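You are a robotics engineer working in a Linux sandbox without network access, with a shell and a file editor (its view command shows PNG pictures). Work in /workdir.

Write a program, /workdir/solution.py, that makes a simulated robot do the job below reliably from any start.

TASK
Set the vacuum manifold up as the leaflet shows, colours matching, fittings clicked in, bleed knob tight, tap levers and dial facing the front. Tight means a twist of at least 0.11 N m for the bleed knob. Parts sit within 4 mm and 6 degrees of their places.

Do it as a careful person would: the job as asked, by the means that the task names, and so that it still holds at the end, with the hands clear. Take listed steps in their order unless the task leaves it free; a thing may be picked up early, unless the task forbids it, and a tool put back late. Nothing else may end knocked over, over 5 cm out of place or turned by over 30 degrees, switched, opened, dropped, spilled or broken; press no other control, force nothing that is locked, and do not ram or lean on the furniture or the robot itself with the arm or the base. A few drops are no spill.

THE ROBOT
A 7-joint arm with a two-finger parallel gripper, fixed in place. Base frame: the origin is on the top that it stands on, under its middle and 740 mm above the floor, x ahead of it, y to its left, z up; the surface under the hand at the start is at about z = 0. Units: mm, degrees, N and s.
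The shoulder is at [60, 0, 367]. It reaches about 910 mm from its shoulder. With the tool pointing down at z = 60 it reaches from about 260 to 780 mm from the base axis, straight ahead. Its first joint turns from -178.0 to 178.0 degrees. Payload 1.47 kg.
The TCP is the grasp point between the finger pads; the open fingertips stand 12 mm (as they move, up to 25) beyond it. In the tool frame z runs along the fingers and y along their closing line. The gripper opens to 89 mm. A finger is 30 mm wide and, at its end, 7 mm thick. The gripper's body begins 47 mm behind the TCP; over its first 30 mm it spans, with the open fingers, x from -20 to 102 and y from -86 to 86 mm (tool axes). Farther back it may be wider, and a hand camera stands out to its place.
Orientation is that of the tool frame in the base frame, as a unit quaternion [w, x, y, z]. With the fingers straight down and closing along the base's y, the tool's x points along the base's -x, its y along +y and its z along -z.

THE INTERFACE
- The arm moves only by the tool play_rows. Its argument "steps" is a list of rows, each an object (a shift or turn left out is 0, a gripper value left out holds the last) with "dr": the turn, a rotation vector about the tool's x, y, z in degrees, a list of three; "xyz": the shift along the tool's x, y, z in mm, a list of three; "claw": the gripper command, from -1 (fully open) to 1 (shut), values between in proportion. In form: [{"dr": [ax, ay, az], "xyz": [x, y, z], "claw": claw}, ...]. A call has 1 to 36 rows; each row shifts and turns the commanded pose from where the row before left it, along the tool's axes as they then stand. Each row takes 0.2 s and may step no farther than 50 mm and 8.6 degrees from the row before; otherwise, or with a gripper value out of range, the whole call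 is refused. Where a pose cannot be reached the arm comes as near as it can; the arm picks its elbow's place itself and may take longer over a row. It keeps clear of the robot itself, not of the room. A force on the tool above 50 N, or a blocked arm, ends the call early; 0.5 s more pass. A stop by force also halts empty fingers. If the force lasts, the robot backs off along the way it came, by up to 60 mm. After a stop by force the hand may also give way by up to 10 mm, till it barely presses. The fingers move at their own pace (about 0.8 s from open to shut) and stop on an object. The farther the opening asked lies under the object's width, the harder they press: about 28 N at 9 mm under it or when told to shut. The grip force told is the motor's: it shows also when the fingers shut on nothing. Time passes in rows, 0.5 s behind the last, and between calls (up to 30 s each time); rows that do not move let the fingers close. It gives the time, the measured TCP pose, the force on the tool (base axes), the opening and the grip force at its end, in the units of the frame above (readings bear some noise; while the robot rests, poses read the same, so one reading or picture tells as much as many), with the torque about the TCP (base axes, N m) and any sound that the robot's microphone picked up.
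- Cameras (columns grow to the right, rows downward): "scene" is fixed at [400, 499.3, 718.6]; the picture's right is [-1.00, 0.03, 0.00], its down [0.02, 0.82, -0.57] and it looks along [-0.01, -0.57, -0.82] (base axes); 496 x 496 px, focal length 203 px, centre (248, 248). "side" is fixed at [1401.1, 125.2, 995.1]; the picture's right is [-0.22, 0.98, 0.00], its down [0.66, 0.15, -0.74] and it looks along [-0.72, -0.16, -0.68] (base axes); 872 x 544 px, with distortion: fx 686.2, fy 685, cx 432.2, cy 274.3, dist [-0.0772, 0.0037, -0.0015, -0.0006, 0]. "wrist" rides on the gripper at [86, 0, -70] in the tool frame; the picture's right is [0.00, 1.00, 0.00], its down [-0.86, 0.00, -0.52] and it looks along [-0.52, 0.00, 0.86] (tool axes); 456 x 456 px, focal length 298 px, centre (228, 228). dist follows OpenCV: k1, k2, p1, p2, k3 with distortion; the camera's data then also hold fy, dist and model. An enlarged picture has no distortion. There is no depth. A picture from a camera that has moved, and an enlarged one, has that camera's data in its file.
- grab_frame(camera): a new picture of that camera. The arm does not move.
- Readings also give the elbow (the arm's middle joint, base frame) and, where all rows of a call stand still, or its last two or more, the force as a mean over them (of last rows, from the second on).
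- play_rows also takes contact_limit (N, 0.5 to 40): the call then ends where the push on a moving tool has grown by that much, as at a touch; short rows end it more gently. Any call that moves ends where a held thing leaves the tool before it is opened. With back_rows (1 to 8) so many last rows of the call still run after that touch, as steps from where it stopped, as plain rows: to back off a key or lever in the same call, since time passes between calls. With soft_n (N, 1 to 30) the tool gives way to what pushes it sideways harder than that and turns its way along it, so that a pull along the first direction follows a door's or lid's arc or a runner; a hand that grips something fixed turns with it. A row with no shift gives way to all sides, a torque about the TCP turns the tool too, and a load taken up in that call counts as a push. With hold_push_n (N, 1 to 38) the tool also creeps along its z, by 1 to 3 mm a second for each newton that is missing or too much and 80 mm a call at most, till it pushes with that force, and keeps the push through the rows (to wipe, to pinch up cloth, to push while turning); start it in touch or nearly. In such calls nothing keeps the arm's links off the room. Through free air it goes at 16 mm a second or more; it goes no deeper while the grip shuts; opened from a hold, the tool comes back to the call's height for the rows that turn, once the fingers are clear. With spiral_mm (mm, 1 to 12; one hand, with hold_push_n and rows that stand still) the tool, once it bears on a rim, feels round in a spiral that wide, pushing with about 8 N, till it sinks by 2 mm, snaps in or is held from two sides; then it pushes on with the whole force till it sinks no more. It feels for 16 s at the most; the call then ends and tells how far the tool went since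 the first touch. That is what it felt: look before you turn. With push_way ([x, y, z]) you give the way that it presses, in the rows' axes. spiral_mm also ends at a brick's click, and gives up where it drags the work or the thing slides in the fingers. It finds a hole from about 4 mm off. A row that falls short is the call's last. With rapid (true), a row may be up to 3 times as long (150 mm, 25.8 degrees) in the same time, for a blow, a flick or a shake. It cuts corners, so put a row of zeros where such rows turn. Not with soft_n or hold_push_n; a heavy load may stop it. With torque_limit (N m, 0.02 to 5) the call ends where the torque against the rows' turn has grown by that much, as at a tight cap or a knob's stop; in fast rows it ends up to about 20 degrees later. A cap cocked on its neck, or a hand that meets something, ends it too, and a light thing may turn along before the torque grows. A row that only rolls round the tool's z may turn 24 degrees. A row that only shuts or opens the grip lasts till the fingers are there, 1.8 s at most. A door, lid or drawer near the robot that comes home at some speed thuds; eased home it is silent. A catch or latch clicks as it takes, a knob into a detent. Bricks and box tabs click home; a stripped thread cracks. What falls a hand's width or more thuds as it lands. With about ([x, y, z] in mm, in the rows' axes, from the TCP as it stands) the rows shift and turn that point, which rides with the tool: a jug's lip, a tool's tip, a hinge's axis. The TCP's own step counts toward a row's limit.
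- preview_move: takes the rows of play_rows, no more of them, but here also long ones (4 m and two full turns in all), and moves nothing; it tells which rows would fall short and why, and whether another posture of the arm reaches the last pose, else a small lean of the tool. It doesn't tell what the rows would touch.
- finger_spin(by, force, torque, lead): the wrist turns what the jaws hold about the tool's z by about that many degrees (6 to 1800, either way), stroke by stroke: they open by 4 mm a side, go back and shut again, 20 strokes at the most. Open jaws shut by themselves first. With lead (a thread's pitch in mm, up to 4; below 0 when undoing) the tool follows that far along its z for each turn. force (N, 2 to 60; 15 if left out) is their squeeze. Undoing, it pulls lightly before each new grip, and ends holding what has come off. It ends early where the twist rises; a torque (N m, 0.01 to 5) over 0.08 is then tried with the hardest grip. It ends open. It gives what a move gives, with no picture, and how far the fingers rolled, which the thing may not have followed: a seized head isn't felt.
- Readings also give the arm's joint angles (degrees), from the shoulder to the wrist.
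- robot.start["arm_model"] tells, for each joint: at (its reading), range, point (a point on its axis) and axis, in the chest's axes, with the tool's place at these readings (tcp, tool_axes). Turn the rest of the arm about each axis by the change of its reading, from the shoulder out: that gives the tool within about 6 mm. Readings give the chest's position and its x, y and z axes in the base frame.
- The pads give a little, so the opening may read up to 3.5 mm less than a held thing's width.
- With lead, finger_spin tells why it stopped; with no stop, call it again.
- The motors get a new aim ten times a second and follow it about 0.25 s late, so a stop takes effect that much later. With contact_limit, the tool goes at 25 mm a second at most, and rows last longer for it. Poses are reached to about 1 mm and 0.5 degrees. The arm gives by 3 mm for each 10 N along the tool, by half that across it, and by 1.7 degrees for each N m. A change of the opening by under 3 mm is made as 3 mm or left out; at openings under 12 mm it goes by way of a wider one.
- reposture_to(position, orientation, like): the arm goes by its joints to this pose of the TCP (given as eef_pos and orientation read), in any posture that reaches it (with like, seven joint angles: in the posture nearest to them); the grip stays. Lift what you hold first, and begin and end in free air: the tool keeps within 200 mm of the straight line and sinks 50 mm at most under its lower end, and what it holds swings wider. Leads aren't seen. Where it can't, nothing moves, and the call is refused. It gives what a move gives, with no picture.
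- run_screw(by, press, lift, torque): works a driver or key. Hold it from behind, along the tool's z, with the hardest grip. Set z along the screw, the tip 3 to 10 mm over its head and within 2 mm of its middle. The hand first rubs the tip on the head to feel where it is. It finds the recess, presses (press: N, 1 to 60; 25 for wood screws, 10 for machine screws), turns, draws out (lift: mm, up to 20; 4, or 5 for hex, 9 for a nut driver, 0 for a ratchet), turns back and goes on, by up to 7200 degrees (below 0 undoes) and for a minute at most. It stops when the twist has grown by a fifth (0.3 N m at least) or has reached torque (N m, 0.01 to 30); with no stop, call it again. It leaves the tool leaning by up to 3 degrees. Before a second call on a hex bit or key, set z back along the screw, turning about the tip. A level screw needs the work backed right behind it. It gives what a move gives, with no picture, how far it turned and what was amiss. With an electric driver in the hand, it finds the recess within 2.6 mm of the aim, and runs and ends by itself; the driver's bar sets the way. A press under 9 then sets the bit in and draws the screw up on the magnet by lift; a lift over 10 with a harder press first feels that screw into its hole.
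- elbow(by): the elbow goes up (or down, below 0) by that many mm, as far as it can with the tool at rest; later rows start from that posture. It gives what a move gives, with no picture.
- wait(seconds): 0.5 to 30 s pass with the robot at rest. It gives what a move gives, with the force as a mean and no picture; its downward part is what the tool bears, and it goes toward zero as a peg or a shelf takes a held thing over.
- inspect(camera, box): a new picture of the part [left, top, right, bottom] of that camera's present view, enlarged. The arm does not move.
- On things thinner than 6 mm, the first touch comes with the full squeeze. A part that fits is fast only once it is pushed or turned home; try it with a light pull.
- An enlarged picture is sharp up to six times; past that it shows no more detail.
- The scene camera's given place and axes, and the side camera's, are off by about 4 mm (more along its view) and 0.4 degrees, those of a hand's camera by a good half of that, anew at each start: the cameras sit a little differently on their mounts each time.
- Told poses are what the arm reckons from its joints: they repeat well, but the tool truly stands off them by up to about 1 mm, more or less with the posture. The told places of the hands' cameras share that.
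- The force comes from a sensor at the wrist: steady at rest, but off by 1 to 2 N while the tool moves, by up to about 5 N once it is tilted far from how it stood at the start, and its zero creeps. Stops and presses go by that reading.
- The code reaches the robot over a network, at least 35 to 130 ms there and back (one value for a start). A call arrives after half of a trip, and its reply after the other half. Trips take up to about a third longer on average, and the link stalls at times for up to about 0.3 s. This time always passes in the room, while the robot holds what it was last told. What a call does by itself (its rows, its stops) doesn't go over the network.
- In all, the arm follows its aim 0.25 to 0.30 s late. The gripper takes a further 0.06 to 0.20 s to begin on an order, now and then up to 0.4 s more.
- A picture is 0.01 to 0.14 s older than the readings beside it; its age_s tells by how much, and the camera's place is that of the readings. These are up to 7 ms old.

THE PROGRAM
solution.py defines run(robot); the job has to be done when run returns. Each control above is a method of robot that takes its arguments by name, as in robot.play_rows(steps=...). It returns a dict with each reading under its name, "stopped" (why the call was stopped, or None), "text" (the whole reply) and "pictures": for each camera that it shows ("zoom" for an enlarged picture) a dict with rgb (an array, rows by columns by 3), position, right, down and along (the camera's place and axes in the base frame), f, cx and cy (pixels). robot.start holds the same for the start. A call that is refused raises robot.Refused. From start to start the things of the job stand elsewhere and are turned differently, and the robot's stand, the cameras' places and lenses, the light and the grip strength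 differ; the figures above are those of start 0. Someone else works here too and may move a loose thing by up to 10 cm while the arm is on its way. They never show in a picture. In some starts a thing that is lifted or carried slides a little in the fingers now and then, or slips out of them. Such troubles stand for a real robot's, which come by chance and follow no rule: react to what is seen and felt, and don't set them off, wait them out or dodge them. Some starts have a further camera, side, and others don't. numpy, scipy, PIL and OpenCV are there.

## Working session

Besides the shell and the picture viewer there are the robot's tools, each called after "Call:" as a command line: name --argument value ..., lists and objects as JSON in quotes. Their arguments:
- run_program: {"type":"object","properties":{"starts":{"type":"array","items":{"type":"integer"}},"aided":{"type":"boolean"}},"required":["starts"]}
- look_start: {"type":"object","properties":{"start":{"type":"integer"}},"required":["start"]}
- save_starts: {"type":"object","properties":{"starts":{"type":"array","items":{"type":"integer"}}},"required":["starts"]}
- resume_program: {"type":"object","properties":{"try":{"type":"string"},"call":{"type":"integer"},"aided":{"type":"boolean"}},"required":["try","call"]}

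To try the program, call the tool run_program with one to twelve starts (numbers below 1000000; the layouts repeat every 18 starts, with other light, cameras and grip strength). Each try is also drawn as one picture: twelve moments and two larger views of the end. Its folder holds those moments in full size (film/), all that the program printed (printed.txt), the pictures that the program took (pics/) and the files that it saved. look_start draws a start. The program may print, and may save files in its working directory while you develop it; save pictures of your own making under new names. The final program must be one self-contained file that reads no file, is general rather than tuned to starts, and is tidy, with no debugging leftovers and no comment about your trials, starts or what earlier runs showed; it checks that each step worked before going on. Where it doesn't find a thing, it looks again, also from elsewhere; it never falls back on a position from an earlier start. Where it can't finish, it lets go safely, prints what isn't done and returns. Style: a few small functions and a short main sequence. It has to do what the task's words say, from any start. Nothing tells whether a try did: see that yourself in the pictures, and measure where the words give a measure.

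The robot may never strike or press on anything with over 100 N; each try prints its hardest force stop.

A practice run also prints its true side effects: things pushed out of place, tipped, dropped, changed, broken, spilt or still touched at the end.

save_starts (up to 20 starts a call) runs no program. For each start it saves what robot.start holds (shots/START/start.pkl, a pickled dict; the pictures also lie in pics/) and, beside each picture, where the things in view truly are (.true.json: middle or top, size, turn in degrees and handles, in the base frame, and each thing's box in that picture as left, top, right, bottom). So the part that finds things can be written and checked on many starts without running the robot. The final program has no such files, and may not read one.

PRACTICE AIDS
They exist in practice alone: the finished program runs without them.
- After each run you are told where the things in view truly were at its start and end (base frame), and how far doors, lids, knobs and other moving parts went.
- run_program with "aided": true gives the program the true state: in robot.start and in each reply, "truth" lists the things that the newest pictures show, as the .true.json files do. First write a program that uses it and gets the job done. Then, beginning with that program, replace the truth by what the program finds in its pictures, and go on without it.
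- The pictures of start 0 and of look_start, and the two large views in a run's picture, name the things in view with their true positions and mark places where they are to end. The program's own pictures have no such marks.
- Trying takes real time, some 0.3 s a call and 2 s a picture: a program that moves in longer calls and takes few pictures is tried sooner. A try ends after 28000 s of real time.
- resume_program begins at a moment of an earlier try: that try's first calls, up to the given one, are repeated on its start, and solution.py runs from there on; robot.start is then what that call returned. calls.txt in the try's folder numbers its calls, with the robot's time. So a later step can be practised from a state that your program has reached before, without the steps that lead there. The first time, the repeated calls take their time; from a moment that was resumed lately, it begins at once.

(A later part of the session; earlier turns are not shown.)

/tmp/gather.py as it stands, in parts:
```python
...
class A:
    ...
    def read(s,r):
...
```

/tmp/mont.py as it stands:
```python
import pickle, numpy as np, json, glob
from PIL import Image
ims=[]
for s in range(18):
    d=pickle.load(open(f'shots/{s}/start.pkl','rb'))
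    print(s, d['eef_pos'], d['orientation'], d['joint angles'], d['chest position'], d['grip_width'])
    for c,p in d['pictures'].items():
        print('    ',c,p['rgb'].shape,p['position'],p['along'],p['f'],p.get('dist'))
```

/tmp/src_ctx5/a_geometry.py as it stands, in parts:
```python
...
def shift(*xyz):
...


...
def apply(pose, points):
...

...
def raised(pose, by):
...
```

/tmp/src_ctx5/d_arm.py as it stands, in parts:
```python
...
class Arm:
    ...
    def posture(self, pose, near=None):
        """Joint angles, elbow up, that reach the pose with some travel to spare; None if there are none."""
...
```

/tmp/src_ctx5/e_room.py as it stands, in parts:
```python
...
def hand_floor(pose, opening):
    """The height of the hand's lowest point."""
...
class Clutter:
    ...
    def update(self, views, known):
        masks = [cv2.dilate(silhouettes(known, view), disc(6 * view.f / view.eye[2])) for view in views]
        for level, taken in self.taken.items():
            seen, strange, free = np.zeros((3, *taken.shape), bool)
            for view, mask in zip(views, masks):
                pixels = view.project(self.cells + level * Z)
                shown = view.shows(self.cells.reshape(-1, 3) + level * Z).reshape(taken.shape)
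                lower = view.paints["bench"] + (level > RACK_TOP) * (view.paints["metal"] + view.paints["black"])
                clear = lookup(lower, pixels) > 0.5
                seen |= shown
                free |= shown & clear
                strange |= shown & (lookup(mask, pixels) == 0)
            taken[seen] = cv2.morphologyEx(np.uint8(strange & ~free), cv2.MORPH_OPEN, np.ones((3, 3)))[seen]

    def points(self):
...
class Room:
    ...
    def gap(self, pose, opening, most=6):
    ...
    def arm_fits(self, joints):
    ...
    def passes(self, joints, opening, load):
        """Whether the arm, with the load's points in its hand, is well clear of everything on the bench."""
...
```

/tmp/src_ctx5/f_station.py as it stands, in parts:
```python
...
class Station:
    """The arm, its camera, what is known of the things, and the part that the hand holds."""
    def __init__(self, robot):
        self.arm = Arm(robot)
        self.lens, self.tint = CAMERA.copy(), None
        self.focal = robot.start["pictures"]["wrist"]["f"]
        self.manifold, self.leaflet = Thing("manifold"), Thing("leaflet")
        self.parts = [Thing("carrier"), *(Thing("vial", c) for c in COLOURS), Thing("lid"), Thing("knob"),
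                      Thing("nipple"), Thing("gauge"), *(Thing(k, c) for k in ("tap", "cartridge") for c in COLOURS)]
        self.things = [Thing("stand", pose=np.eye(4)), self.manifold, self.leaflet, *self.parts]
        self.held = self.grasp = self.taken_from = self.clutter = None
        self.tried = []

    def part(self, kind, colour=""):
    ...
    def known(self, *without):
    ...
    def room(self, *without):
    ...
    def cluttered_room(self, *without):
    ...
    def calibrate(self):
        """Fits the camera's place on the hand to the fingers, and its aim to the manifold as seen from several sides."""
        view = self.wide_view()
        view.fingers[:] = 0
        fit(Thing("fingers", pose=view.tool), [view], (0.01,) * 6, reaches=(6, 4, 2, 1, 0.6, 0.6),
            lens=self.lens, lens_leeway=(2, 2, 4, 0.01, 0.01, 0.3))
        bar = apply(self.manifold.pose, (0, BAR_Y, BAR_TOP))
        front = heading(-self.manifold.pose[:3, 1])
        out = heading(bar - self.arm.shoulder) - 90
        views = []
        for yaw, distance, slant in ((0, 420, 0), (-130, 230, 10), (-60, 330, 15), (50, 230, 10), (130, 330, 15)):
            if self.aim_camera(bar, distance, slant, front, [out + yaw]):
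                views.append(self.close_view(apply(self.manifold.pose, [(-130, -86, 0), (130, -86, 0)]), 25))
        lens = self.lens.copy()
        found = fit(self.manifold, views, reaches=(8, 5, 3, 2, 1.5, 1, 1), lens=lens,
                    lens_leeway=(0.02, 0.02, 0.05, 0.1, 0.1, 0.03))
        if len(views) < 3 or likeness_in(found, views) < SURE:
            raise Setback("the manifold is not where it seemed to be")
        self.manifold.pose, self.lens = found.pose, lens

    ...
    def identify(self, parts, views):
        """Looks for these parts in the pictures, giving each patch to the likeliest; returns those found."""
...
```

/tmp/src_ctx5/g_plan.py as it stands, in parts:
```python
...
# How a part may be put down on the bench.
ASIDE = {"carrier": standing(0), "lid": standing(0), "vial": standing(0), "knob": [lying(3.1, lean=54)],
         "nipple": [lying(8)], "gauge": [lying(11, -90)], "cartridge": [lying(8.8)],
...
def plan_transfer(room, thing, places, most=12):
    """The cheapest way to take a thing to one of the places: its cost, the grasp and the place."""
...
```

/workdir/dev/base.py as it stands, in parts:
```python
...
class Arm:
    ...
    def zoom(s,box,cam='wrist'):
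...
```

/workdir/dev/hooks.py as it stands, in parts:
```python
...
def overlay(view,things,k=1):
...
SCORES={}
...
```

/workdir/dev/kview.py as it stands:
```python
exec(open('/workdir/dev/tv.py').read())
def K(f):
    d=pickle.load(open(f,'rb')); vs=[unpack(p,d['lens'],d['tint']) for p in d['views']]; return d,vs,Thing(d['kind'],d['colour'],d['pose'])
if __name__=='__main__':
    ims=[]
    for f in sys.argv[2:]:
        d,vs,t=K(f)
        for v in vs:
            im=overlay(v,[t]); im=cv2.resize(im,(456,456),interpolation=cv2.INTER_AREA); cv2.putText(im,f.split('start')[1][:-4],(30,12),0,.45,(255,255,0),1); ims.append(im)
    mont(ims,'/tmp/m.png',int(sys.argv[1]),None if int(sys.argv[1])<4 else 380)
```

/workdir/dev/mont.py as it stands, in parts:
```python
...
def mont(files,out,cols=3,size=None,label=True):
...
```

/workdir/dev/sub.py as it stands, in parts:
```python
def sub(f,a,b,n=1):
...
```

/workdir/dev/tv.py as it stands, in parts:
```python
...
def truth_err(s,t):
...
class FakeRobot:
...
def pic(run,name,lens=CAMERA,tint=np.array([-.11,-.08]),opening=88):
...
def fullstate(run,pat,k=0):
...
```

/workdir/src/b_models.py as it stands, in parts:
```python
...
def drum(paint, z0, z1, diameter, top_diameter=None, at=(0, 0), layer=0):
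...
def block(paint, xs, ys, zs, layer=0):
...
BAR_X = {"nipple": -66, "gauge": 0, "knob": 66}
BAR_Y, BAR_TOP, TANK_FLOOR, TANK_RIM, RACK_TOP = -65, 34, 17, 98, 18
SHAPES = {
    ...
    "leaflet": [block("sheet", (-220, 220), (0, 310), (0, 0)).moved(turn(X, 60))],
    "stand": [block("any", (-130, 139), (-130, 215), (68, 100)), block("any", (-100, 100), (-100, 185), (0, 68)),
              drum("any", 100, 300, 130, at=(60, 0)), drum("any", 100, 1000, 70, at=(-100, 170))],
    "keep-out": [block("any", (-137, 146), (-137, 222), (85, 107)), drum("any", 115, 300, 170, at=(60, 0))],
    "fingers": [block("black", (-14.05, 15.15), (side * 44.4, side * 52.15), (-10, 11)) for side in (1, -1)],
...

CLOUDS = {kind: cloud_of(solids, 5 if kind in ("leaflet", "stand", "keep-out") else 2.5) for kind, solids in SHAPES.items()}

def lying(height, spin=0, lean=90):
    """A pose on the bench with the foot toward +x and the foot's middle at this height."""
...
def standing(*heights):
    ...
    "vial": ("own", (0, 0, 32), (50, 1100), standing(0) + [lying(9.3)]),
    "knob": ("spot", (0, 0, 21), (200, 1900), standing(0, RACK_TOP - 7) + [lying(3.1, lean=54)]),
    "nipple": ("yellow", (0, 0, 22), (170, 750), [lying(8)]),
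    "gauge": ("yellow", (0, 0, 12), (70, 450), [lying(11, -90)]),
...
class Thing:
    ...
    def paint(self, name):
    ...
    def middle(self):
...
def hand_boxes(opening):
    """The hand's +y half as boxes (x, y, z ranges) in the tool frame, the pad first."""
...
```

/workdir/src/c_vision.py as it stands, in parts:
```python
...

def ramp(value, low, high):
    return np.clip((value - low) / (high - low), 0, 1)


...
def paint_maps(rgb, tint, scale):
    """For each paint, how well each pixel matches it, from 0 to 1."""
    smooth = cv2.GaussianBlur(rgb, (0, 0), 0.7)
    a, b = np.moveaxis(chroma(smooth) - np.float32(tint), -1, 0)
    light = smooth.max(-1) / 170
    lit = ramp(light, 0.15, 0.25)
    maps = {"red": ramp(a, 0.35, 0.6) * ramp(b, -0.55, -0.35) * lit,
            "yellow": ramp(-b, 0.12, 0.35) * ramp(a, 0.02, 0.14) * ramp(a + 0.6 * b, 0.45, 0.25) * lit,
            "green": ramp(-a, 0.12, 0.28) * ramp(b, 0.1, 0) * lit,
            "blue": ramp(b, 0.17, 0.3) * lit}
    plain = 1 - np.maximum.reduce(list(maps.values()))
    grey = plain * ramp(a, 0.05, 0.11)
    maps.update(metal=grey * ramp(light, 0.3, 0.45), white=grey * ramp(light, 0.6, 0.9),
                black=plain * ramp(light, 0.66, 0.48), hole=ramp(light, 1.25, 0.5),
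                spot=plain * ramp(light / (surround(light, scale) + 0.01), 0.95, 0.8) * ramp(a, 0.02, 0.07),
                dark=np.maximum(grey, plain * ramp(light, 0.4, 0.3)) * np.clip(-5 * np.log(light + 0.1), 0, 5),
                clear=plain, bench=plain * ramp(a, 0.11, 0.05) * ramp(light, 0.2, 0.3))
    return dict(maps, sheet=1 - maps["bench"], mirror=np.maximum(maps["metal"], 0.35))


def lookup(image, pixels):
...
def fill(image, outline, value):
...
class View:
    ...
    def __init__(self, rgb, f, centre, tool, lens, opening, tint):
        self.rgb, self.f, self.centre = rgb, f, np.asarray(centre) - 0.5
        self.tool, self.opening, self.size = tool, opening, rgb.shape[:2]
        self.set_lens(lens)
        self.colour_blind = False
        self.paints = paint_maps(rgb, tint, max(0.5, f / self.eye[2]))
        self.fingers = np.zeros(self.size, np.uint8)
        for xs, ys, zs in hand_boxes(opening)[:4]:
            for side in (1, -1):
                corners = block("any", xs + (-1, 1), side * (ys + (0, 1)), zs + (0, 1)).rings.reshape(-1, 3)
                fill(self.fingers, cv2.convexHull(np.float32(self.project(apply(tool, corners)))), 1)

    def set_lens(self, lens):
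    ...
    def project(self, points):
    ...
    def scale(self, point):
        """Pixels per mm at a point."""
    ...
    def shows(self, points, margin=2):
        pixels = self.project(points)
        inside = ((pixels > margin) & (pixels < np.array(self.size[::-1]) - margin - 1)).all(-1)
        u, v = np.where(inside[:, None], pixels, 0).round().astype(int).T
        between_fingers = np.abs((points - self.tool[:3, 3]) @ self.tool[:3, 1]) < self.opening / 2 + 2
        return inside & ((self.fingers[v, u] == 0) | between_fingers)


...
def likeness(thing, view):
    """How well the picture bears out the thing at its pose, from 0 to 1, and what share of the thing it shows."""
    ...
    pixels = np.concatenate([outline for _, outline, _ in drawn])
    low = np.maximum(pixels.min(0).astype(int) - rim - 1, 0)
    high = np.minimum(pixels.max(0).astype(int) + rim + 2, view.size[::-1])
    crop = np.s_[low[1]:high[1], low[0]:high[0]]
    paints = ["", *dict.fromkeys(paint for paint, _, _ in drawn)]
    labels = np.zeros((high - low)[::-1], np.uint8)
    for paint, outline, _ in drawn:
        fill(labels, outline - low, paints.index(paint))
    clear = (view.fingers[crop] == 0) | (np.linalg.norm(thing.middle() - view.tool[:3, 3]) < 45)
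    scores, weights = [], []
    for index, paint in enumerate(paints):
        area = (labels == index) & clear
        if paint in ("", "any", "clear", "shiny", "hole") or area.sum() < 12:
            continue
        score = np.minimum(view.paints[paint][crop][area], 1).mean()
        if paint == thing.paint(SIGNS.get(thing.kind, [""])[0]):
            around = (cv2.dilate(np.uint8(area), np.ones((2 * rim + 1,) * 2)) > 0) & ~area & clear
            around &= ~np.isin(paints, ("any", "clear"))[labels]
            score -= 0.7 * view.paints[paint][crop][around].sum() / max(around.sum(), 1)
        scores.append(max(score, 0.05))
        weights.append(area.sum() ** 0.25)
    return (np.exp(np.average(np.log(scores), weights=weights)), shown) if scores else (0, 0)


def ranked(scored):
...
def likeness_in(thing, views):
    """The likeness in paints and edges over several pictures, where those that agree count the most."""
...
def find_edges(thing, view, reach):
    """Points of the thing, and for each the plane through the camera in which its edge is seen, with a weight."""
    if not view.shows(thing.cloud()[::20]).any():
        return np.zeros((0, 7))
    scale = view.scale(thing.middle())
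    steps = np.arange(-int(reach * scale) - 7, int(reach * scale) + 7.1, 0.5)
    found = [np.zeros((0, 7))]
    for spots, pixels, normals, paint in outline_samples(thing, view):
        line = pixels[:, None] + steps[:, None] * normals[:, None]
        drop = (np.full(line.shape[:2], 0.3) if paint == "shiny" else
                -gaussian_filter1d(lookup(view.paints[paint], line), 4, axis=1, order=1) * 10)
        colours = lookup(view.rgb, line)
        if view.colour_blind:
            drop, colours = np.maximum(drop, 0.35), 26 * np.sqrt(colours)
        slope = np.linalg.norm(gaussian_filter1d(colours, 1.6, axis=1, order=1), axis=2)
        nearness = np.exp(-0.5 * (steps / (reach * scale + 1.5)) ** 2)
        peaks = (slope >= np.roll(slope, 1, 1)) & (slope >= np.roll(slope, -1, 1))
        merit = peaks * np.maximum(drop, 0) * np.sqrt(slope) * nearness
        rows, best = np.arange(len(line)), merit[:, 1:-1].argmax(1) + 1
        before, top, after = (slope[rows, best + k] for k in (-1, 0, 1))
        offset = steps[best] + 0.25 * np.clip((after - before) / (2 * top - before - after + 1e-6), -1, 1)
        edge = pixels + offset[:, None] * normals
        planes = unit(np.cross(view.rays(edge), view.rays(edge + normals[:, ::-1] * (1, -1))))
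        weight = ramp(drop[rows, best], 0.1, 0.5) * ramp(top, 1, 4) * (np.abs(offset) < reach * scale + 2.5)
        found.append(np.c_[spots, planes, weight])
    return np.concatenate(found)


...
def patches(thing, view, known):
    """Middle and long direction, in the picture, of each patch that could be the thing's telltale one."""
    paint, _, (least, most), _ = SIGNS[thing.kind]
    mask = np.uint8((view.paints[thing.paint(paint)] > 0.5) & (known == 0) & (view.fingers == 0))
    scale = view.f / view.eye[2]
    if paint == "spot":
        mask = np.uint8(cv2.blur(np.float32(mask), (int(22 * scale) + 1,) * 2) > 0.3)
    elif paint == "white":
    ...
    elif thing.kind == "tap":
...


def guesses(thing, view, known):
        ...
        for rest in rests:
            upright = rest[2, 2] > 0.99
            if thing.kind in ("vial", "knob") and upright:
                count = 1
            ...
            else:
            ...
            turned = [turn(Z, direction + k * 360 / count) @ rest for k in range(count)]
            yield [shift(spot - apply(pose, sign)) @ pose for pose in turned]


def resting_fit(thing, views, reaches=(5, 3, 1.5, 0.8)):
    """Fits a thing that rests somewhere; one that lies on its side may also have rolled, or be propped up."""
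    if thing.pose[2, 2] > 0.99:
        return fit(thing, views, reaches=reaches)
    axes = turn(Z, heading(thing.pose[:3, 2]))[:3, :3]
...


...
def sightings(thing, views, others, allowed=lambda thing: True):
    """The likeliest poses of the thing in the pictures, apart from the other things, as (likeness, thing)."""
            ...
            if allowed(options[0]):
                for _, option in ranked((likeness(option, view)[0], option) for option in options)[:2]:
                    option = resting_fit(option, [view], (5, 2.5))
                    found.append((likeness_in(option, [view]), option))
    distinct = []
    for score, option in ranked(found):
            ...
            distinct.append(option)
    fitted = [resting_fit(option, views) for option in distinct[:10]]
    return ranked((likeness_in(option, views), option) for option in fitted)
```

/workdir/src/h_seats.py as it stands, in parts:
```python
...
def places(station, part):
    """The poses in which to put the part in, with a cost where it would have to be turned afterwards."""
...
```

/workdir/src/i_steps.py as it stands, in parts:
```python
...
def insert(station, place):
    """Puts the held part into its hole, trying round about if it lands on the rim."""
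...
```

```bash
cd /workdir; cp -r src /tmp/src_ctx6; python3 - <<'P'
import re,collections
rows=[l.split() for l in open('runs/037_start13/calls.txt')]
print(rows[100:104])
t=0; tot=collections.Counter(); n=collections.Counter(); big=[]
for r in rows:
    try: tt=float(r[1])
    except: print(r); continue
    tot[r[3]]+=tt-t; n[r[3]]+=1; big.append((tt-t,r[0],r[3])); t=tt
print({k:(n[k],round(v)) for k,v in tot.items()})
print([(round(a,1),b,c[:4]) for a,b,c in sorted(big)[::-1][:30]])
print(' '.join(f'{c[:4]}{a:.1f}' for a,b,c in big[965:1045]))
P
ls runs/037_start5/pics | head -8; ls runs/037_start5/pics | wc -l
```

```text
[['101', '177.1', 's', 'inspect'], ['102', '179.6', 's', 'play_rows'], ['103', '181.2', 's', 'play_rows'], ['104', '182.5', 's', 'play_rows']]
{'play_rows': (493, 929), 'reposture_to': (339, 656), 'wait': (139, 206), 'inspect': (169, 43), 'finger_spin': (48, 295)}
[(31.6, '83', 'play'), (31.1, '60', 'wait'), (25.3, '382', 'play'), (12.6, '703', 'fing'), (12.2, '816', 'play'), (9.2, '188', 'play'), (8.9, '234', 'play'), (8.5, '97', 'play'), (7.0, '148', 'play'), (6.7, '59', 'repo'), (6.3, '675', 'fing'), (6.3, '701', 'fing'), (6.3, '697', 'fing'), (6.3, '627', 'fing'), (6.1, '647', 'fing'), (6.0, '699', 'fing'), (6.0, '695', 'fing'), (6.0, '693', 'fing'), (6.0, '691', 'fing'), (6.0, '689', 'fing'), (6.0, '687', 'fing'), (6.0, '685', 'fing'), (6.0, '683', 'fing'), (6.0, '681', 'fing'), (6.0, '679', 'fing'), (6.0, '677', 'fing'), (6.0, '673', 'fing'), (6.0, '671', 'fing'), (6.0, '669', 'fing'), (6.0, '665', 'fing')]
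wait1.2 insp0.2 repo2.1 repo1.6 repo1.7 wait1.2 insp0.2 play4.0 repo1.9 repo1.8 repo1.9 wait1.2 insp0.2 play3.5 play1.6 play1.3 play1.4 play1.7 repo1.8 repo1.8 wait1.2 insp0.2 play2.5 play2.1 play1.3 play1.8 play1.2 play1.6 repo1.7 wait1.3 insp0.2 repo2.2 repo1.8 repo1.8 repo1.8 wait1.3 insp0.2 play2.4 repo1.5 play2.6 play2.6 play1.0 play0.9 play1.0 play1.0 play0.9 play1.0 play1.6 play2.0 play1.9 repo2.5 repo1.8 repo1.8 repo1.8 wait1.4 insp0.3 repo2.3 repo1.9 repo1.8 repo1.9 wait1.2 insp0.3 play1.8 repo2.2 repo1.9 repo2.0 wait1.3 insp0.2 repo2.4 repo1.9 wait1.3 insp0.3 repo2.5 repo1.8 wait1.4 insp0.3 repo2.3 repo2.0 repo1.9 wait1.3
000_scene.json
000_scene.png
000_side.json
000_side.png
000_wrist.json
000_wrist.png
007_zoom.json
007_zoom.png
382
```

```bash
cd /workdir; cat > /tmp/e1.py <<'P'
import sys; sys.path.insert(0,'/workdir/dev')
from sub import sub
f='c_vision.py'
sub(f,'''    """For each paint, how well each pixel matches it, from 0 to 1."""''','''    """For each paint, how well each pixel matches it, in whole numbers from 0 to MATCH."""''')
sub(f,'''    return dict(maps, sheet=1 - maps["bench"], mirror=np.maximum(maps["metal"], 0.35))''','''    maps.update(sheet=1 - maps["bench"], mirror=np.maximum(maps["metal"], 0.35))
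    return {paint: np.uint8(MATCH * match + 0.5) for paint, match in maps.items()}''')
sub(f,'''def ramp(value''','''MATCH = 50
BY_FINGER, BY_PLATE = 1, 2


def ramp(value''')
sub(f,'''        self.fingers = np.zeros(self.size, np.uint8)
        for xs, ys, zs in hand_boxes(opening)[:4]:
            for side in (1, -1):
                corners = block("any", xs + (-1, 1), side * (ys + (0, 1)), zs + (0, 1)).rings.reshape(-1, 3)
                fill(self.fingers, cv2.convexHull(np.float32(self.project(apply(tool, corners)))), 1)
''','''        self.hidden = np.zeros(self.size, np.uint8)
        self.hide(CLOUDS["plate"], BY_PLATE)
        for (xs, ys, zs), side in itertools.product(hand_boxes(opening)[:4], (1, -1)):
            finger = block("any", xs + (-1, 1), side * (ys + (0, 1)), zs + (0, 1))
            self.hide(apply(tool, finger.rings.reshape(-1, 3)), BY_FINGER)

    def hide(self, points, by):
        pixels = self.project(points[(points - self.eye) @ self.pose[:3, 2] > 20])
        if len(pixels) > 2:
            fill(self.hidden, cv2.convexHull(np.float32(pixels)), by)

    def match(self, paint, pixels):
        return np.float32(lookup(self.paints[paint], pixels)) / MATCH
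''')
sub(f,'''        return inside & ((self.fingers[v, u] == 0) | between_fingers)''','''        return inside & np.choose(self.hidden[v, u], (True, between_fingers, points[:, 2] > PLATE_TOP))''')
sub(f,'''    clear = (view.fingers[crop] == 0) | (np.linalg.norm''','''    clear = (view.hidden[crop] == 0) | (np.linalg.norm''')
sub(f,'''        score = np.minimum(view.paints[paint][crop][area], 1).mean()''','''        match = view.paints[paint][crop] / MATCH
        score = np.minimum(match[area], 1).mean()''')
sub(f,'''0.7 * view.paints[paint][crop][around].sum()''','''0.7 * match[around].sum()''')
sub(f,'''lookup(view.paints[paint], line), 4''','''view.match(paint, line), 4''')
sub(f,'''(view.paints[thing.paint(paint)] > 0.5) & (known == 0) & (view.fingers == 0))''','''(view.paints[thing.paint(paint)] > MATCH / 2) & (known == 0) & (view.hidden == 0))''')
sub(f,'''            yield [shift(spot - apply(pose, sign)) @ pose for pose in turned]''','''            slides = range(-48, 49, 12) if thing.kind == "carrier" else [0]
            yield [shift(spot - apply(pose, sign)) @ pose @ shift(x, 0, 0) for pose in turned for x in slides]''')
sub(f,'''            if thing.kind in ("vial", "knob") and upright:''','''            if thing.kind in ("vial", "knob", "carrier") and upright:''')
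sub('f_station.py','view.fingers[:] = 0','view.hidden[:] = 0')
sub('e_room.py','''                lower = view.paints["bench"] + (level > RACK_TOP) * (view.paints["metal"] + view.paints["black"])
                clear = lookup(lower, pixels) > 0.5
''','''                lower = ("bench", "metal", "black") if level > RACK_TOP else ("bench",)
                clear = sum(view.match(paint, pixels) for paint in lower) > 0.5
''')
f='b_models.py'
sub(f,'''    "stand": [block("any", (-130, 139), (-130, 215), (68, 100)), block("any", (-100, 100), (-100, 185), (0, 68)),
              drum("any", 100, 300, 130, at=(60, 0)), drum("any", 100, 1000, 70, at=(-100, 170))],
''','''    "plate": [block("any", (-130, 139), (-130, 215), (68, PLATE_TOP))],
    "stand": [block("any", (-100, 100), (-100, 185), (0, 68)), drum("any", PLATE_TOP, 300, 130, at=(60, 0)),
              drum("any", PLATE_TOP, 1000, 70, at=(-100, 170))],
''')
sub(f,'RACK_TOP = -65, 34, 17, 98, 18','RACK_TOP, PLATE_TOP = -65, 34, 17, 98, 18, 100')
sub(f,'''("leaflet", "stand", "keep-out")''','''("leaflet", "plate", "stand", "keep-out")''')
sub('f_station.py','''[Thing("stand", pose=np.eye(4)), self.manifold, self.leaflet, *self.parts]''','''[Thing("stand", pose=np.eye(4)), self.manifold, self.leaflet, *self.parts, Thing("plate", pose=np.eye(4))]''')
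P
python3 /tmp/e1.py; grep -n "paints\[\|\.fingers" src/*; cat > dev/surv.py <<'P'
exec(open('/workdir/dev/kview.py').read().split("if __name__")[0])
import resource
for f in sys.argv[1:]:
    n=int(f.split('start')[1].split('/')[0]); d,vs,t=K(f); s=Station(FakeRobot(n)); s.manifold.pose=d['poses'][1]; s.leaflet.pose=d['poses'][2]; t0=time.time(); SCORES.clear()
    s.identify(s.parts,vs)
    print(n,'%.0fs'%(time.time()-t0),resource.getrusage(0).ru_maxrss//1024,'MB',' '.join('%s:%s'%(str(p)[0]+p.kind[0],'--' if p.pose is None else '%.2f%s'%(SCORES[str(p)],'' if truth_err(n,p) is None or np.linalg.norm(truth_err(n,p)[:2])<5 else '!%.0f'%np.linalg.norm(truth_err(n,p)[:2]))) for p in s.parts), 'knob up %.2f'%s.part('knob').pose[2,2] if s.part('knob').pose is not None else '')
    del vs
P
ls runs/*/k*stock* ; OMP_NUM_THREADS=1 timeout 550 python3 -u dev/surv.py runs/037_start{3,13,5}/k*stock*
```

```text
src/c_vision.py:98:        return np.float32(lookup(self.paints[paint], pixels)) / MATCH
src/c_vision.py:170:        match = view.paints[paint][crop] / MATCH
src/c_vision.py:215:        keep = (within == index + 1) & (paints[beyond] != paint) & (beyond <= index) & view.shows(spots, 4)
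src/c_vision.py:311:    mask = np.uint8((view.paints[thing.paint(paint)] > MATCH / 2) & (known == 0) & (view.hidden == 0))
runs/029_start10/k0055_stock_manifold.pkl
runs/029_start15/k0053_stock_manifold.pkl
runs/029_start17/k0053_stock_manifold.pkl
runs/029_start9/k0053_stock_manifold.pkl
runs/036_start0/k0078_stock_manifold.pkl
runs/037_start13/k0082_stock_manifold.pkl
runs/037_start3/k0071_stock_manifold.pkl
runs/037_start5/k0073_stock_manifold.pkl
runs/037_start6/k0097_stock_manifold.pkl
runs/037_start8/k0093_stock_manifold.pkl
3 32s 315 MB cc:0.68 rv:0.77 yv:0.92 gv:0.79 bv:0.76 ll:0.90 kk:0.70 nn:0.85 gg:0.80 rt:0.79 yt:0.80 gt:0.75 bt:0.75 rc:0.81 yc:0.89 gc:0.86 bc:0.86 knob up 0.30
13 25s 335 MB cc:0.73 rv:0.76 yv:0.78 gv:0.80 bv:0.80 ll:0.91 kk:0.74 nn:0.86 gg:0.85 rt:0.81 yt:0.81 gt:0.77 bt:0.81 rc:0.86 yc:0.85 gc:0.82 bc:0.86 knob up 1.00
5 35s 338 MB cc:0.81 rv:0.73 yv:0.74 gv:0.87 bv:0.69 ll:0.92 kk:0.84 nn:0.86 gg:0.84 rt:0.81 yt:0.86 gt:0.82 bt:0.77 rc:0.85 yc:0.89 gc:0.80 bc:0.91 knob up 0.59
```

```bash
cd /workdir; grep -n inspect runs/037_start5/calls.txt | awk '$1+0>345 && $1+0<380' | cut -c1-40; grep -n inspect runs/037_start3/calls.txt | awk '$1+0>840 && $1+0<875'| cut -c1-40; ls runs/037_start5/pics | awk '$1+0>345 && $1+0<380' | grep png; ls runs/037_start3/pics | awk '$1+0>840 && $1+0<875' | grep png; cat runs/037_start5/pics/007_zoom.json
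```

```text
346:346 622.6 s inspect
349:349 626.8 s inspect
353:353 632.8 s inspect
356:356 637.7 s inspect
359:359 641.7 s inspect
365:365 651.7 s inspect
374:374 669.3 s inspect
844:844 905.8 s inspect
849:849 912.5 s inspect
853:853 917.5 s inspect
857:857 923.1 s inspect
864:864 935.2 s inspect
874:874 954.1 s inspect
348_zoom.png
351_zoom.png
355_zoom.png
361_zoom.png
367_zoom.png
376_zoom.png
841_zoom.png
842_zoom.png
843_zoom.png
851_zoom.png
854_zoom.png
857_zoom.png
860_zoom.png
866_zoom.png
{"position": [517.3, 142.6, 600.3], "right": [0.2943, -0.9557, 0.0033], "down": [-0.9463, -0.291, 0.1406], "along": [-0.1334, -0.0445, -0.9901], "f": 596.1, "cx": 456.0, "cy": 456.0, "age_s": 0.064}
```

```bash
cd /workdir; rm -f /tmp/m.png; python3 dev/mont.py /tmp/m.png 4 380 runs/037_start5/pics/{361,367,376}_zoom.png $(ls runs/037_start5/pics/*.png | awk -F/ '$4+0>376' | head -1) runs/037_start3/pics/{857,860,866}_zoom.png $(ls runs/037_start3/pics/*.png | awk -F/ '$4+0>866' | head -1)
```

```text
(no output)
```

View /tmp/m.png

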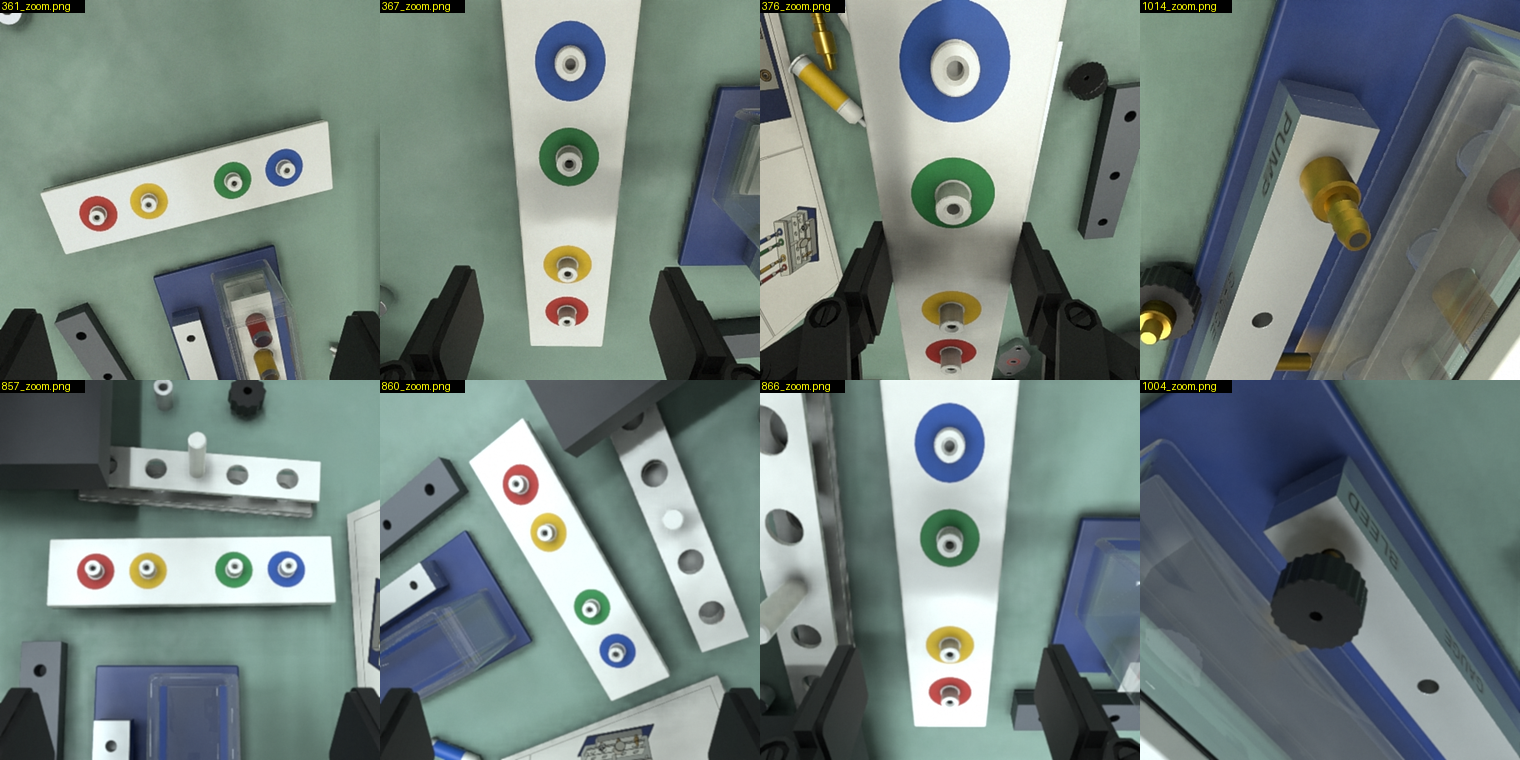

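```bash
cd /workdir; cat >> dev/tv.py <<'P'
def shots(run,a,b):
    "names of the zoom pictures taken in calls a..b"
    calls=[int(l.split()[0]) for l in open(f'/workdir/runs/{run}/calls.txt') if 'inspect' in l]
    names=sorted((f.split('/')[-1][:-4] for f in glob.glob(f'/workdir/runs/{run}/pics/*zoom.png')),key=lambda n:int(n.split('_')[0]))
    return [n for c,n in zip(calls,names) if a<=c<=b]
P
cat > /tmp/t1.py <<'P'
exec(open('/workdir/dev/kview.py').read().split("if __name__")[0])
ims=[]
for run,a,b in (('037_start5',359,374),('037_start3',853,864)):
    s=fullstate(run,'knob'); vs=[pic(run,n,s.lens,s.tint,88.8) for n in shots(run,a,b)]; vs[-1]=pic(run,shots(run,a,b)[-1],s.lens,s.tint,41.6)
    k=s.part('knob'); print(run,len(vs),'prior up',k.pose[2,2],'lik',[round(likeness_in(k,[v]),2) for v in vs])
    r=sightings(k,vs[:2],s.known(k),s.belongs)
    for sc,t in r[:6]: print('  %.2f'%sc,t.pose[:3,2].round(2),t.middle().round(1),[round(likeness_in(t,[v]),2) for v in vs])
    for v in vs:
        im=overlay(v,[r[0][1]],3); raw=overlay(v,[],3); u,w=(v.project(r[0][1].middle())*3).astype(int); h=int(3*30*v.scale(k.middle()))
        ims+=[cv2.resize(i[max(w-h,0):w+h,max(u-h,0):u+h],(250,250)) for i in (raw,im)]
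mont(ims,'/tmp/m.png',6,None)
P
rm -f /tmp/m.png; OMP_NUM_THREADS=1 timeout 300 python3 -u /tmp/t1.py
```

```text
037_start5 3 prior up 0.5877182635187105 lik [np.float64(0.79), np.float64(0.88), np.float64(0.76)]
  0.67 [0. 0. 1.] [ 511.8 -205.4   13.7] [np.float64(0.84), np.float64(0.43), np.float64(0.37)]
  0.65 [ 0.26 -0.62  0.74] [ 508.9 -199.7   12.2] [np.float64(0.84), np.float64(0.37), np.float64(0.22)]
  0.62 [-0.78  0.2   0.59] [ 648.6 -270.    11.2] [np.float64(0.0), np.float64(0.62), np.float64(0.0)]
  0.57 [-0.15  0.55  0.82] [ 512.3 -208.3   13. ] [np.float64(0.58), np.float64(0.57), np.float64(0.23)]
  0.57 [-0.17  0.51  0.85] [ 512.5 -208.2   13.1] [np.float64(0.58), np.float64(0.56), np.float64(0.24)]
  0.57 [-0.  0.  1.] [ 510.4 -203.9   13.7] [np.float64(0.61), np.float64(0.53), np.float64(0.34)]
037_start3 3 prior up 0.2540571792194169 lik [np.float64(0.61), np.float64(0.81), np.float64(0.7)]
  0.68 [0.81 0.01 0.59] [444.4 128.9  11.2] [np.float64(0.53), np.float64(0.8), np.float64(0.58)]
  0.51 [ 0. -0.  1.] [447.3 128.9  13.7] [np.float64(0.49), np.float64(0.53), np.float64(0.26)]
  0.51 [-0.62 -0.52  0.59] [577.9 185.3  11.2] [np.float64(0.0), np.float64(0.51), np.float64(0.0)]
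  0.48 [-0.66 -0.19  0.73] [566.  171.1  12.1] [np.float64(0.0), np.float64(0.48), np.float64(0.0)]
  0.47 [-0.55 -0.6   0.59] [571.6 229.4  11.2] [np.float64(0.0), np.float64(0.47), np.float64(0.0)]
  0.40 [-0. -0.  1.] [450.  128.9  24.8] [np.float64(0.46), np.float64(0.34), np.float64(0.1)]
```

View /tmp/m.png

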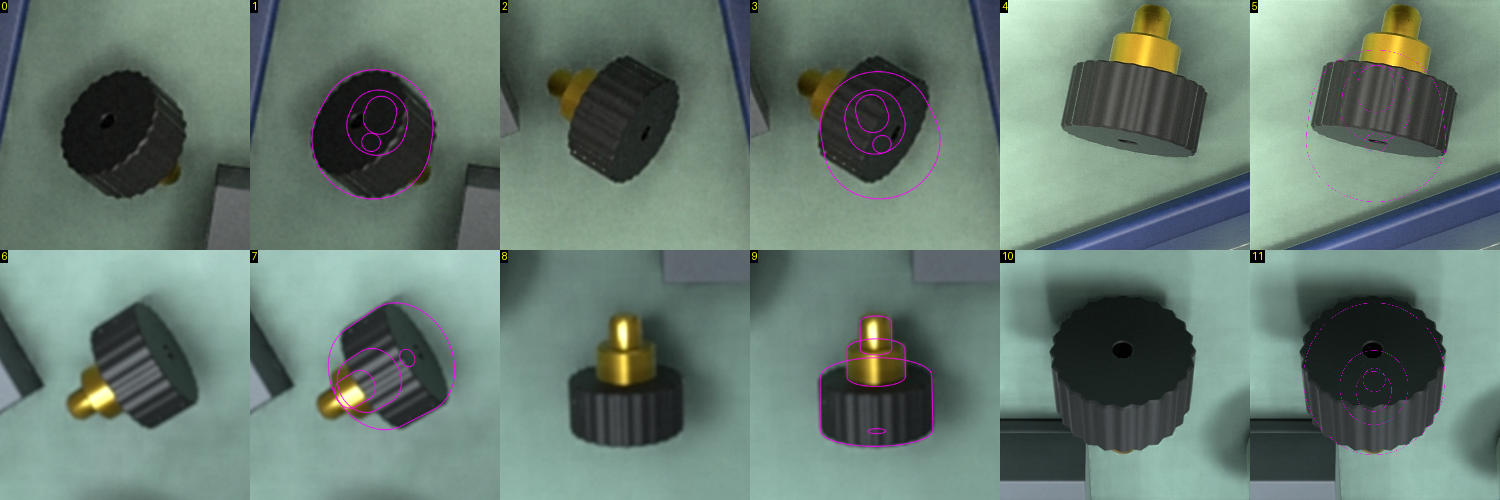

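```bash
cd /workdir; cat > /tmp/e2.py <<'P'
import sys; sys.path.insert(0,'/workdir/dev')
from sub import sub
f='c_vision.py'
sub(f,'''    fitted = [resting_fit(option, views) for option in distinct[:10]]
''','''    fitted = [resting_fit(option, views) for option in distinct[:10] + [thing] * (thing.pose is not None)]
''')
sub(f,'''                for _, option in ranked((likeness(option, view)[0], option) for option in options)[:2]:
                    option = resting_fit(option, [view], (5, 2.5))
                    found.append((likeness_in(option, [view]), option))
''','''                judges = views if len(views) < 3 else [view]
                for _, option in ranked((sum(likeness(o, v)[0] for v in judges), o) for o in options)[:2]:
                    option = resting_fit(option, judges, (5, 2.5))
                    found.append((likeness_in(option, judges), option))
''')
sub('b_models.py','''standing(0, RACK_TOP - 7) + [lying(3.1, lean=54)]),''','''
             standing(0, RACK_TOP - 7) + [lying(3.1, lean=54), lying(10.5, lean=80), lying(27.5, lean=180)]),''')
sub('b_models.py','(200, 1900), \n','(200, 1900),\n')
sub(f,'''            upright = rest[2, 2] > 0.99''','''            upright = abs(rest[2, 2]) > 0.99''')
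sub(f,'''    if thing.pose[2, 2] > 0.99:
        return fit''','''    if abs(thing.pose[2, 2]) > 0.99:
        return fit''')
P
python3 /tmp/e2.py; sed -i 's/r=sightings(k,/t0=time.time(); r=sightings(k.at(None),/; s/    for sc,t in r\[:6\]/    print(time.time()-t0)\n    for sc,t in r[:6]/' /tmp/t1.py; rm -f /tmp/m.png; OMP_NUM_THREADS=1 timeout 300 python3 -u /tmp/t1.py | sed 's/np.float64//g'
```

```text
037_start5 3 prior up 0.5877182635187105 lik [(0.79), (0.88), (0.76)]
1.4202251434326172
  0.86 [0.83 0.11 0.55] [ 504.8 -204.7   10.5] [(0.81), (0.9), (0.83)]
  0.86 [0.83 0.1  0.55] [ 504.8 -204.7   10.5] [(0.81), (0.9), (0.81)]
  0.80 [0.81 0.02 0.59] [ 504.6 -204.2   11.2] [(0.78), (0.83), (0.59)]
  0.67 [0. 0. 1.] [ 511.8 -205.5   13.7] [(0.84), (0.43), (0.36)]
  0.66 [ 0.28 -0.55  0.79] [ 508.9 -200.4   12.6] [(0.85), (0.38), (0.21)]
  0.62 [-0.51  0.33  0.79] [ 643.1 -269.8   12.7] [(0.0), (0.62), (0.0)]
037_start3 3 prior up 0.2540571792194169 lik [(0.61), (0.81), (0.7)]
1.5461056232452393
  0.90 [ 1.    0.02 -0.02] [443.2 129.   13.1] [(0.88), (0.91), (0.63)]
  0.67 [0.92 0.01 0.39] [447.  129.1  11.7] [(0.59), (0.74), (0.5)]
  0.66 [0.78 0.01 0.63] [444.1 128.9  11.1] [(0.52), (0.77), (0.5)]
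  0.51 [-0.68 -0.3   0.67] [577.8 182.6  11.5] [(0.0), (0.51), (0.0)]
  0.51 [ 0. -0.  1.] [447.4 128.9  13.7] [(0.49), (0.53), (0.26)]
  0.50 [-0.82 -0.54  0.17] [581.1 183.3  12.9] [(0.0), (0.5), (0.0)]
```

View /tmp/m.png

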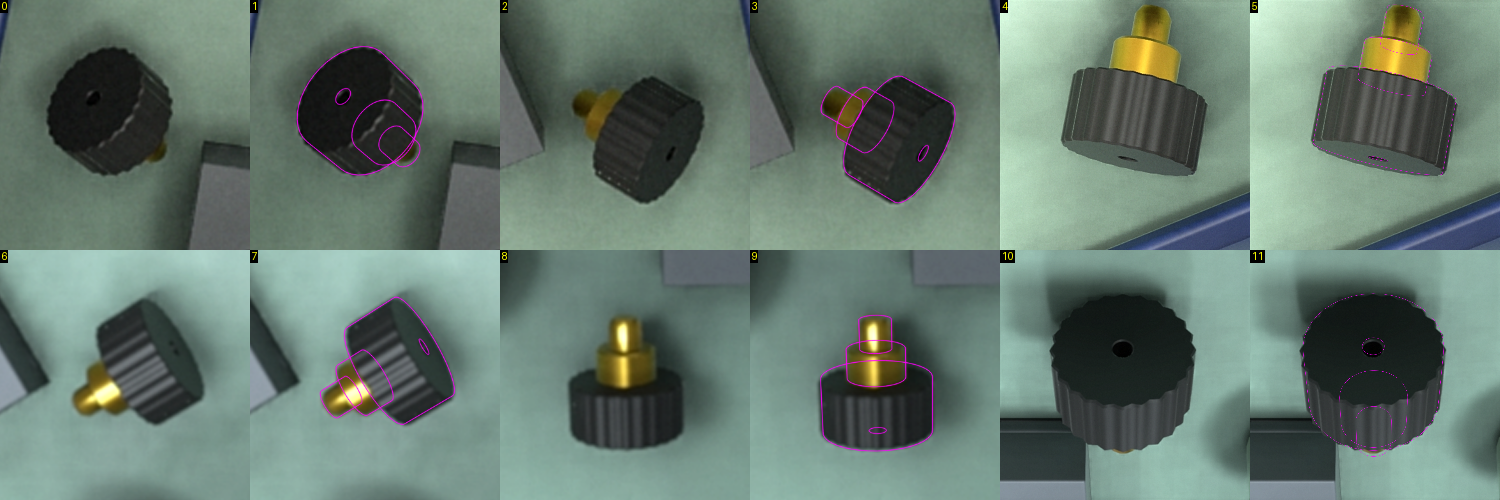

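```bash
cd /workdir; sed -i 's/lying(10.5, lean=80)/lying(13.4)/; ' src/b_models.py; sed -i 's/"knob": \[lying(3.1, lean=54)\],/"knob": [lying(3.1, lean=54), lying(13.4)],/' src/g_plan.py; grep -v '^ *\. \|^$' runs/037_start8/printed.txt | cut -c1-190 | sed -n '/^red tap/,$p'; ls runs/037_start8/state* runs/037_start6/state*; cat > /tmp/t2.py <<'P'
exec(open('/workdir/dev/kview.py').read().split("if __name__")[0])
s=fullstate('037_start6','nipple'); p=s.part('nipple'); room=s.cluttered_room(p)
c,g,pl=plan_transfer(room,p,places(s,p)); pose=p.pose@g.tool; print(c,pose.round(2),s.arm.posture(pose))
goal=raised(pose,max(50,95-hand_floor(pose,g.wide))); print('goal z',goal[2,3],'floor',hand_floor(goal,g.wide)); r=s.room()
for h in (0,20,50,100,150,200):
    j=s.arm.posture(raised(goal,h)); print(h,j, None if j is None else (r.passes(j,g.wide,np.zeros((1,3))), r.gap(raised(goal,h),g.wide,30), r.arm_fits(j)))
print(s.arm.limits)
P
OMP_NUM_THREADS=1 timeout 300 python3 -u /tmp/t2.py
```

```text
red tap #759 direct slants 0 0 w 22 36 lik 0.85 at [245.  21.  27.]
    hover lik 0.85 shown 1.00
    held 0.80 
    down [-0.9  0.4  7. ] F [ 0.6 -1.1 -0.5] w 22.3 row 4: touch
    seen [-0.3 -1.   2.  -0.3 -0.3 -0.8] lik 0.78 2
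    pushed to 0.3 lean [ 0. -0.  0.] SNAP
    seen [ 0.2 -0.6  0.7  0.3 -0.7 -0.5] lik 0.80 2
  host lid [ 0.4 -0.3  0.2] lik 0.93 2
yellow tap #838 direct slants 0 0 w 22 36 lik 0.83 at [245. -31.  27.]
    hover lik 0.86 shown 1.00
    held 0.83 
    down [-0.4 -0.1  1.1] F [ 0.5 -1.1  0.4] w 22.1 row 6: touch
    seen [-1.5 -0.3  1.7 -0.4  0.3 -0.4] lik 0.81 2
    pushed to 0.3 lean [ 0. -0.  0.] SNAP
    seen [-0.6  0.1  0.9  0.4 -0.7  0.2] lik 0.81 2
  host lid [-0.5 -0.  -0. ] lik 0.94 2
green tap #911 DETOUR slants 8 8 w 14.6 28.6 lik 0.78 at [279. -75.  11.]
    hover lik 0.75 shown 1.00
Trying again: the hand was held up (stopped in row 4: the force on the tool changed by as much as was asked; the commanded pose now lies on the row's line, as far along as the tool got).
  (setback at #917)
  host lid [-0.  -0.1  0. ] lik 0.93 2
green tap #939 DETOUR slants 8 8 w 14.6 28.6 lik 0.78 at [279. -75.  11.]
    hover lik 0.71 shown 1.00
Trying again: the hand was held up (stopped in row 3: the force on the tool changed by as much as was asked; the commanded pose now lies on the row's line, as far along as the tool got).
  (setback at #949)
  host lid [ 0.1 -0.3  0. ] lik 0.93 2
green tap #972 DETOUR slants 8 8 w 14.6 28.6 lik 0.78 at [279. -75.  11.]
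    hover lik 0.76 shown 1.00
Trying again: the hand was held up (stopped in row 5: the force on the tool changed by as much as was asked; the commanded pose now lies on the row's line, as far along as the tool got).
  (setback at #978)
  host lid [-0.1  0.2 -0. ] lik 0.93 2
green tap #1000 DETOUR slants 8 8 w 14.6 28.6 lik 0.77 at [279. -75.  11.]
    hover lik 0.68 shown 1.00
Trying again: the hand was held up (stopped in row 3: the force on the tool changed by as much as was asked; the commanded pose now lies on the row's line, as far along as the tool got).
  (setback at #1010)
  host lid [-0.1  0.   0. ] lik 0.94 2
green tap #1029 DETOUR slants 38 38 w 14.6 28.6 lik 0.78 at [279. -75.  11.]
    hover lik 0.67 shown 1.00
    held 0.44 
  host lid [-0.  0.  0.] lik 0.94 2
green tap #1069 direct slants 38 52 w 14.6 28.6 lik 0.83 at [   0. -278.   11.]
    hover lik 0.84 shown 1.00
Trying again: reposture_to was refused: it found no way there; nothing moved.
  (setback at #1081)
    held 0.34 SLID [ 1.2 -0.6  1.1] 0.45
  host lid [ 0.1  0.  -0. ] lik 0.94 2
green tap #1114 direct slants 38 52 w 14.6 28.6 lik 0.84 at [  -0. -279.   11.]
    hover lik 0.83 shown 1.00
Trying again: reposture_to was refused: it found no way there; nothing moved.
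  (setback at #1125)
    held 0.39 
  host lid [-0.  -0.1  0. ] lik 0.94 2
green tap #1158 direct slants 38 52 w 14.6 28.6 lik 0.84 at [  -0. -281.   11.]
    hover lik 0.83 shown 1.00
Trying again: reposture_to was refused: it found no way there; nothing moved.
  (setback at #1169)
    held 0.39 
  host lid [ 0.1  0.2 -0. ] lik 0.94 2
green tap #1202 DETOUR slants 0 0 w 14.6 28.6 lik 0.84 at [  -0. -283.   11.]
    hover lik 0.81 shown 1.00
    held 0.46 SLID [-0.7  1.   0.1] 0.71
FAILED green tap
calls 1224 real 2864 cpu 261 setbacks 7 failed ['green tap', 'TIME after green tap']
runs/037_start6/state_0097_carrier.pkl
runs/037_start6/state_0129_carrier_over.pkl
runs/037_start6/state_0142_red_vial.pkl
runs/037_start6/state_0174_red_vial_over.pkl
runs/037_start6/state_0334_red_vial_over.pkl
runs/037_start6/state_0339_yellow_vial.pkl
runs/037_start6/state_0409_yellow_vial_over.pkl
runs/037_start6/state_0424_green_vial.pkl
runs/037_start6/state_0457_green_vial_over.pkl
runs/037_start6/state_0558_blue_vial.pkl
runs/037_start6/state_0592_blue_vial_over.pkl
runs/037_start6/state_0672_lid.pkl
runs/037_start6/state_0702_lid_over.pkl
runs/037_start6/state_0714_knob.pkl
runs/037_start6/state_0749_knob_over.pkl
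runs/037_start6/state_0884_nipple.pkl
runs/037_start6/state_1054_gauge.pkl
runs/037_start6/state_1088_gauge_over.pkl
runs/037_start8/state_0093_carrier.pkl
runs/037_start8/state_0120_carrier_over.pkl
runs/037_start8/state_0133_red_vial.pkl
runs/037_start8/state_0169_red_vial_over.pkl
runs/037_start8/state_0184_yellow_vial.pkl
runs/037_start8/state_0214_yellow_vial_over.pkl
runs/037_start8/state_0219_green_vial.pkl
runs/037_start8/state_0250_green_vial_over.pkl
runs/037_start8/state_0265_blue_vial.pkl
runs/037_start8/state_0296_blue_vial_over.pkl
runs/037_start8/state_0301_lid.pkl
runs/037_start8/state_0332_lid_over.pkl
runs/037_start8/state_0344_knob.pkl
runs/037_start8/state_0375_knob_over.pkl
runs/037_start8/state_0508_nipple.pkl
runs/037_start8/state_0584_nipple_over.pkl
runs/037_start8/state_0621_gauge.pkl
runs/037_start8/state_0654_gauge_over.pkl
runs/037_start8/state_0737_red_tap.pkl
runs/037_start8/state_0772_red_tap_over.pkl
runs/037_start8/state_0817_yellow_tap.pkl
runs/037_start8/state_0851_yellow_tap_over.pkl
runs/037_start8/state_0890_green_tap.pkl
3.6468409044937404 [[   0.35   -0.82    0.45  377.41]
 [  -0.51   -0.57   -0.65 -290.68]
 [   0.79   -0.     -0.62   28.59]
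 [   0.      0.      0.      1.  ]] [-28.78  61.13  -1.68 145.78  19.79 -76.34  13.02]
goal z 121.7459368971837 floor 95.0
0 None None
20 None None
50 None None
100 [ -39.59   -7.24   -2.18  152.25 -145.17   19.55  155.13] (np.True_, 30, np.True_)
150 None None
200 [-80.36 -30.68  38.82 167.71 -15.92 -14.53  36.11] (np.True_, 30, np.True_)
[[-175.  175.]
 [-116.  118.]
 [-175.  175.]
 [  -3.  181.]
 [-175.  175.]
 [ -95.  178.]
 [-175.  175.]]
```

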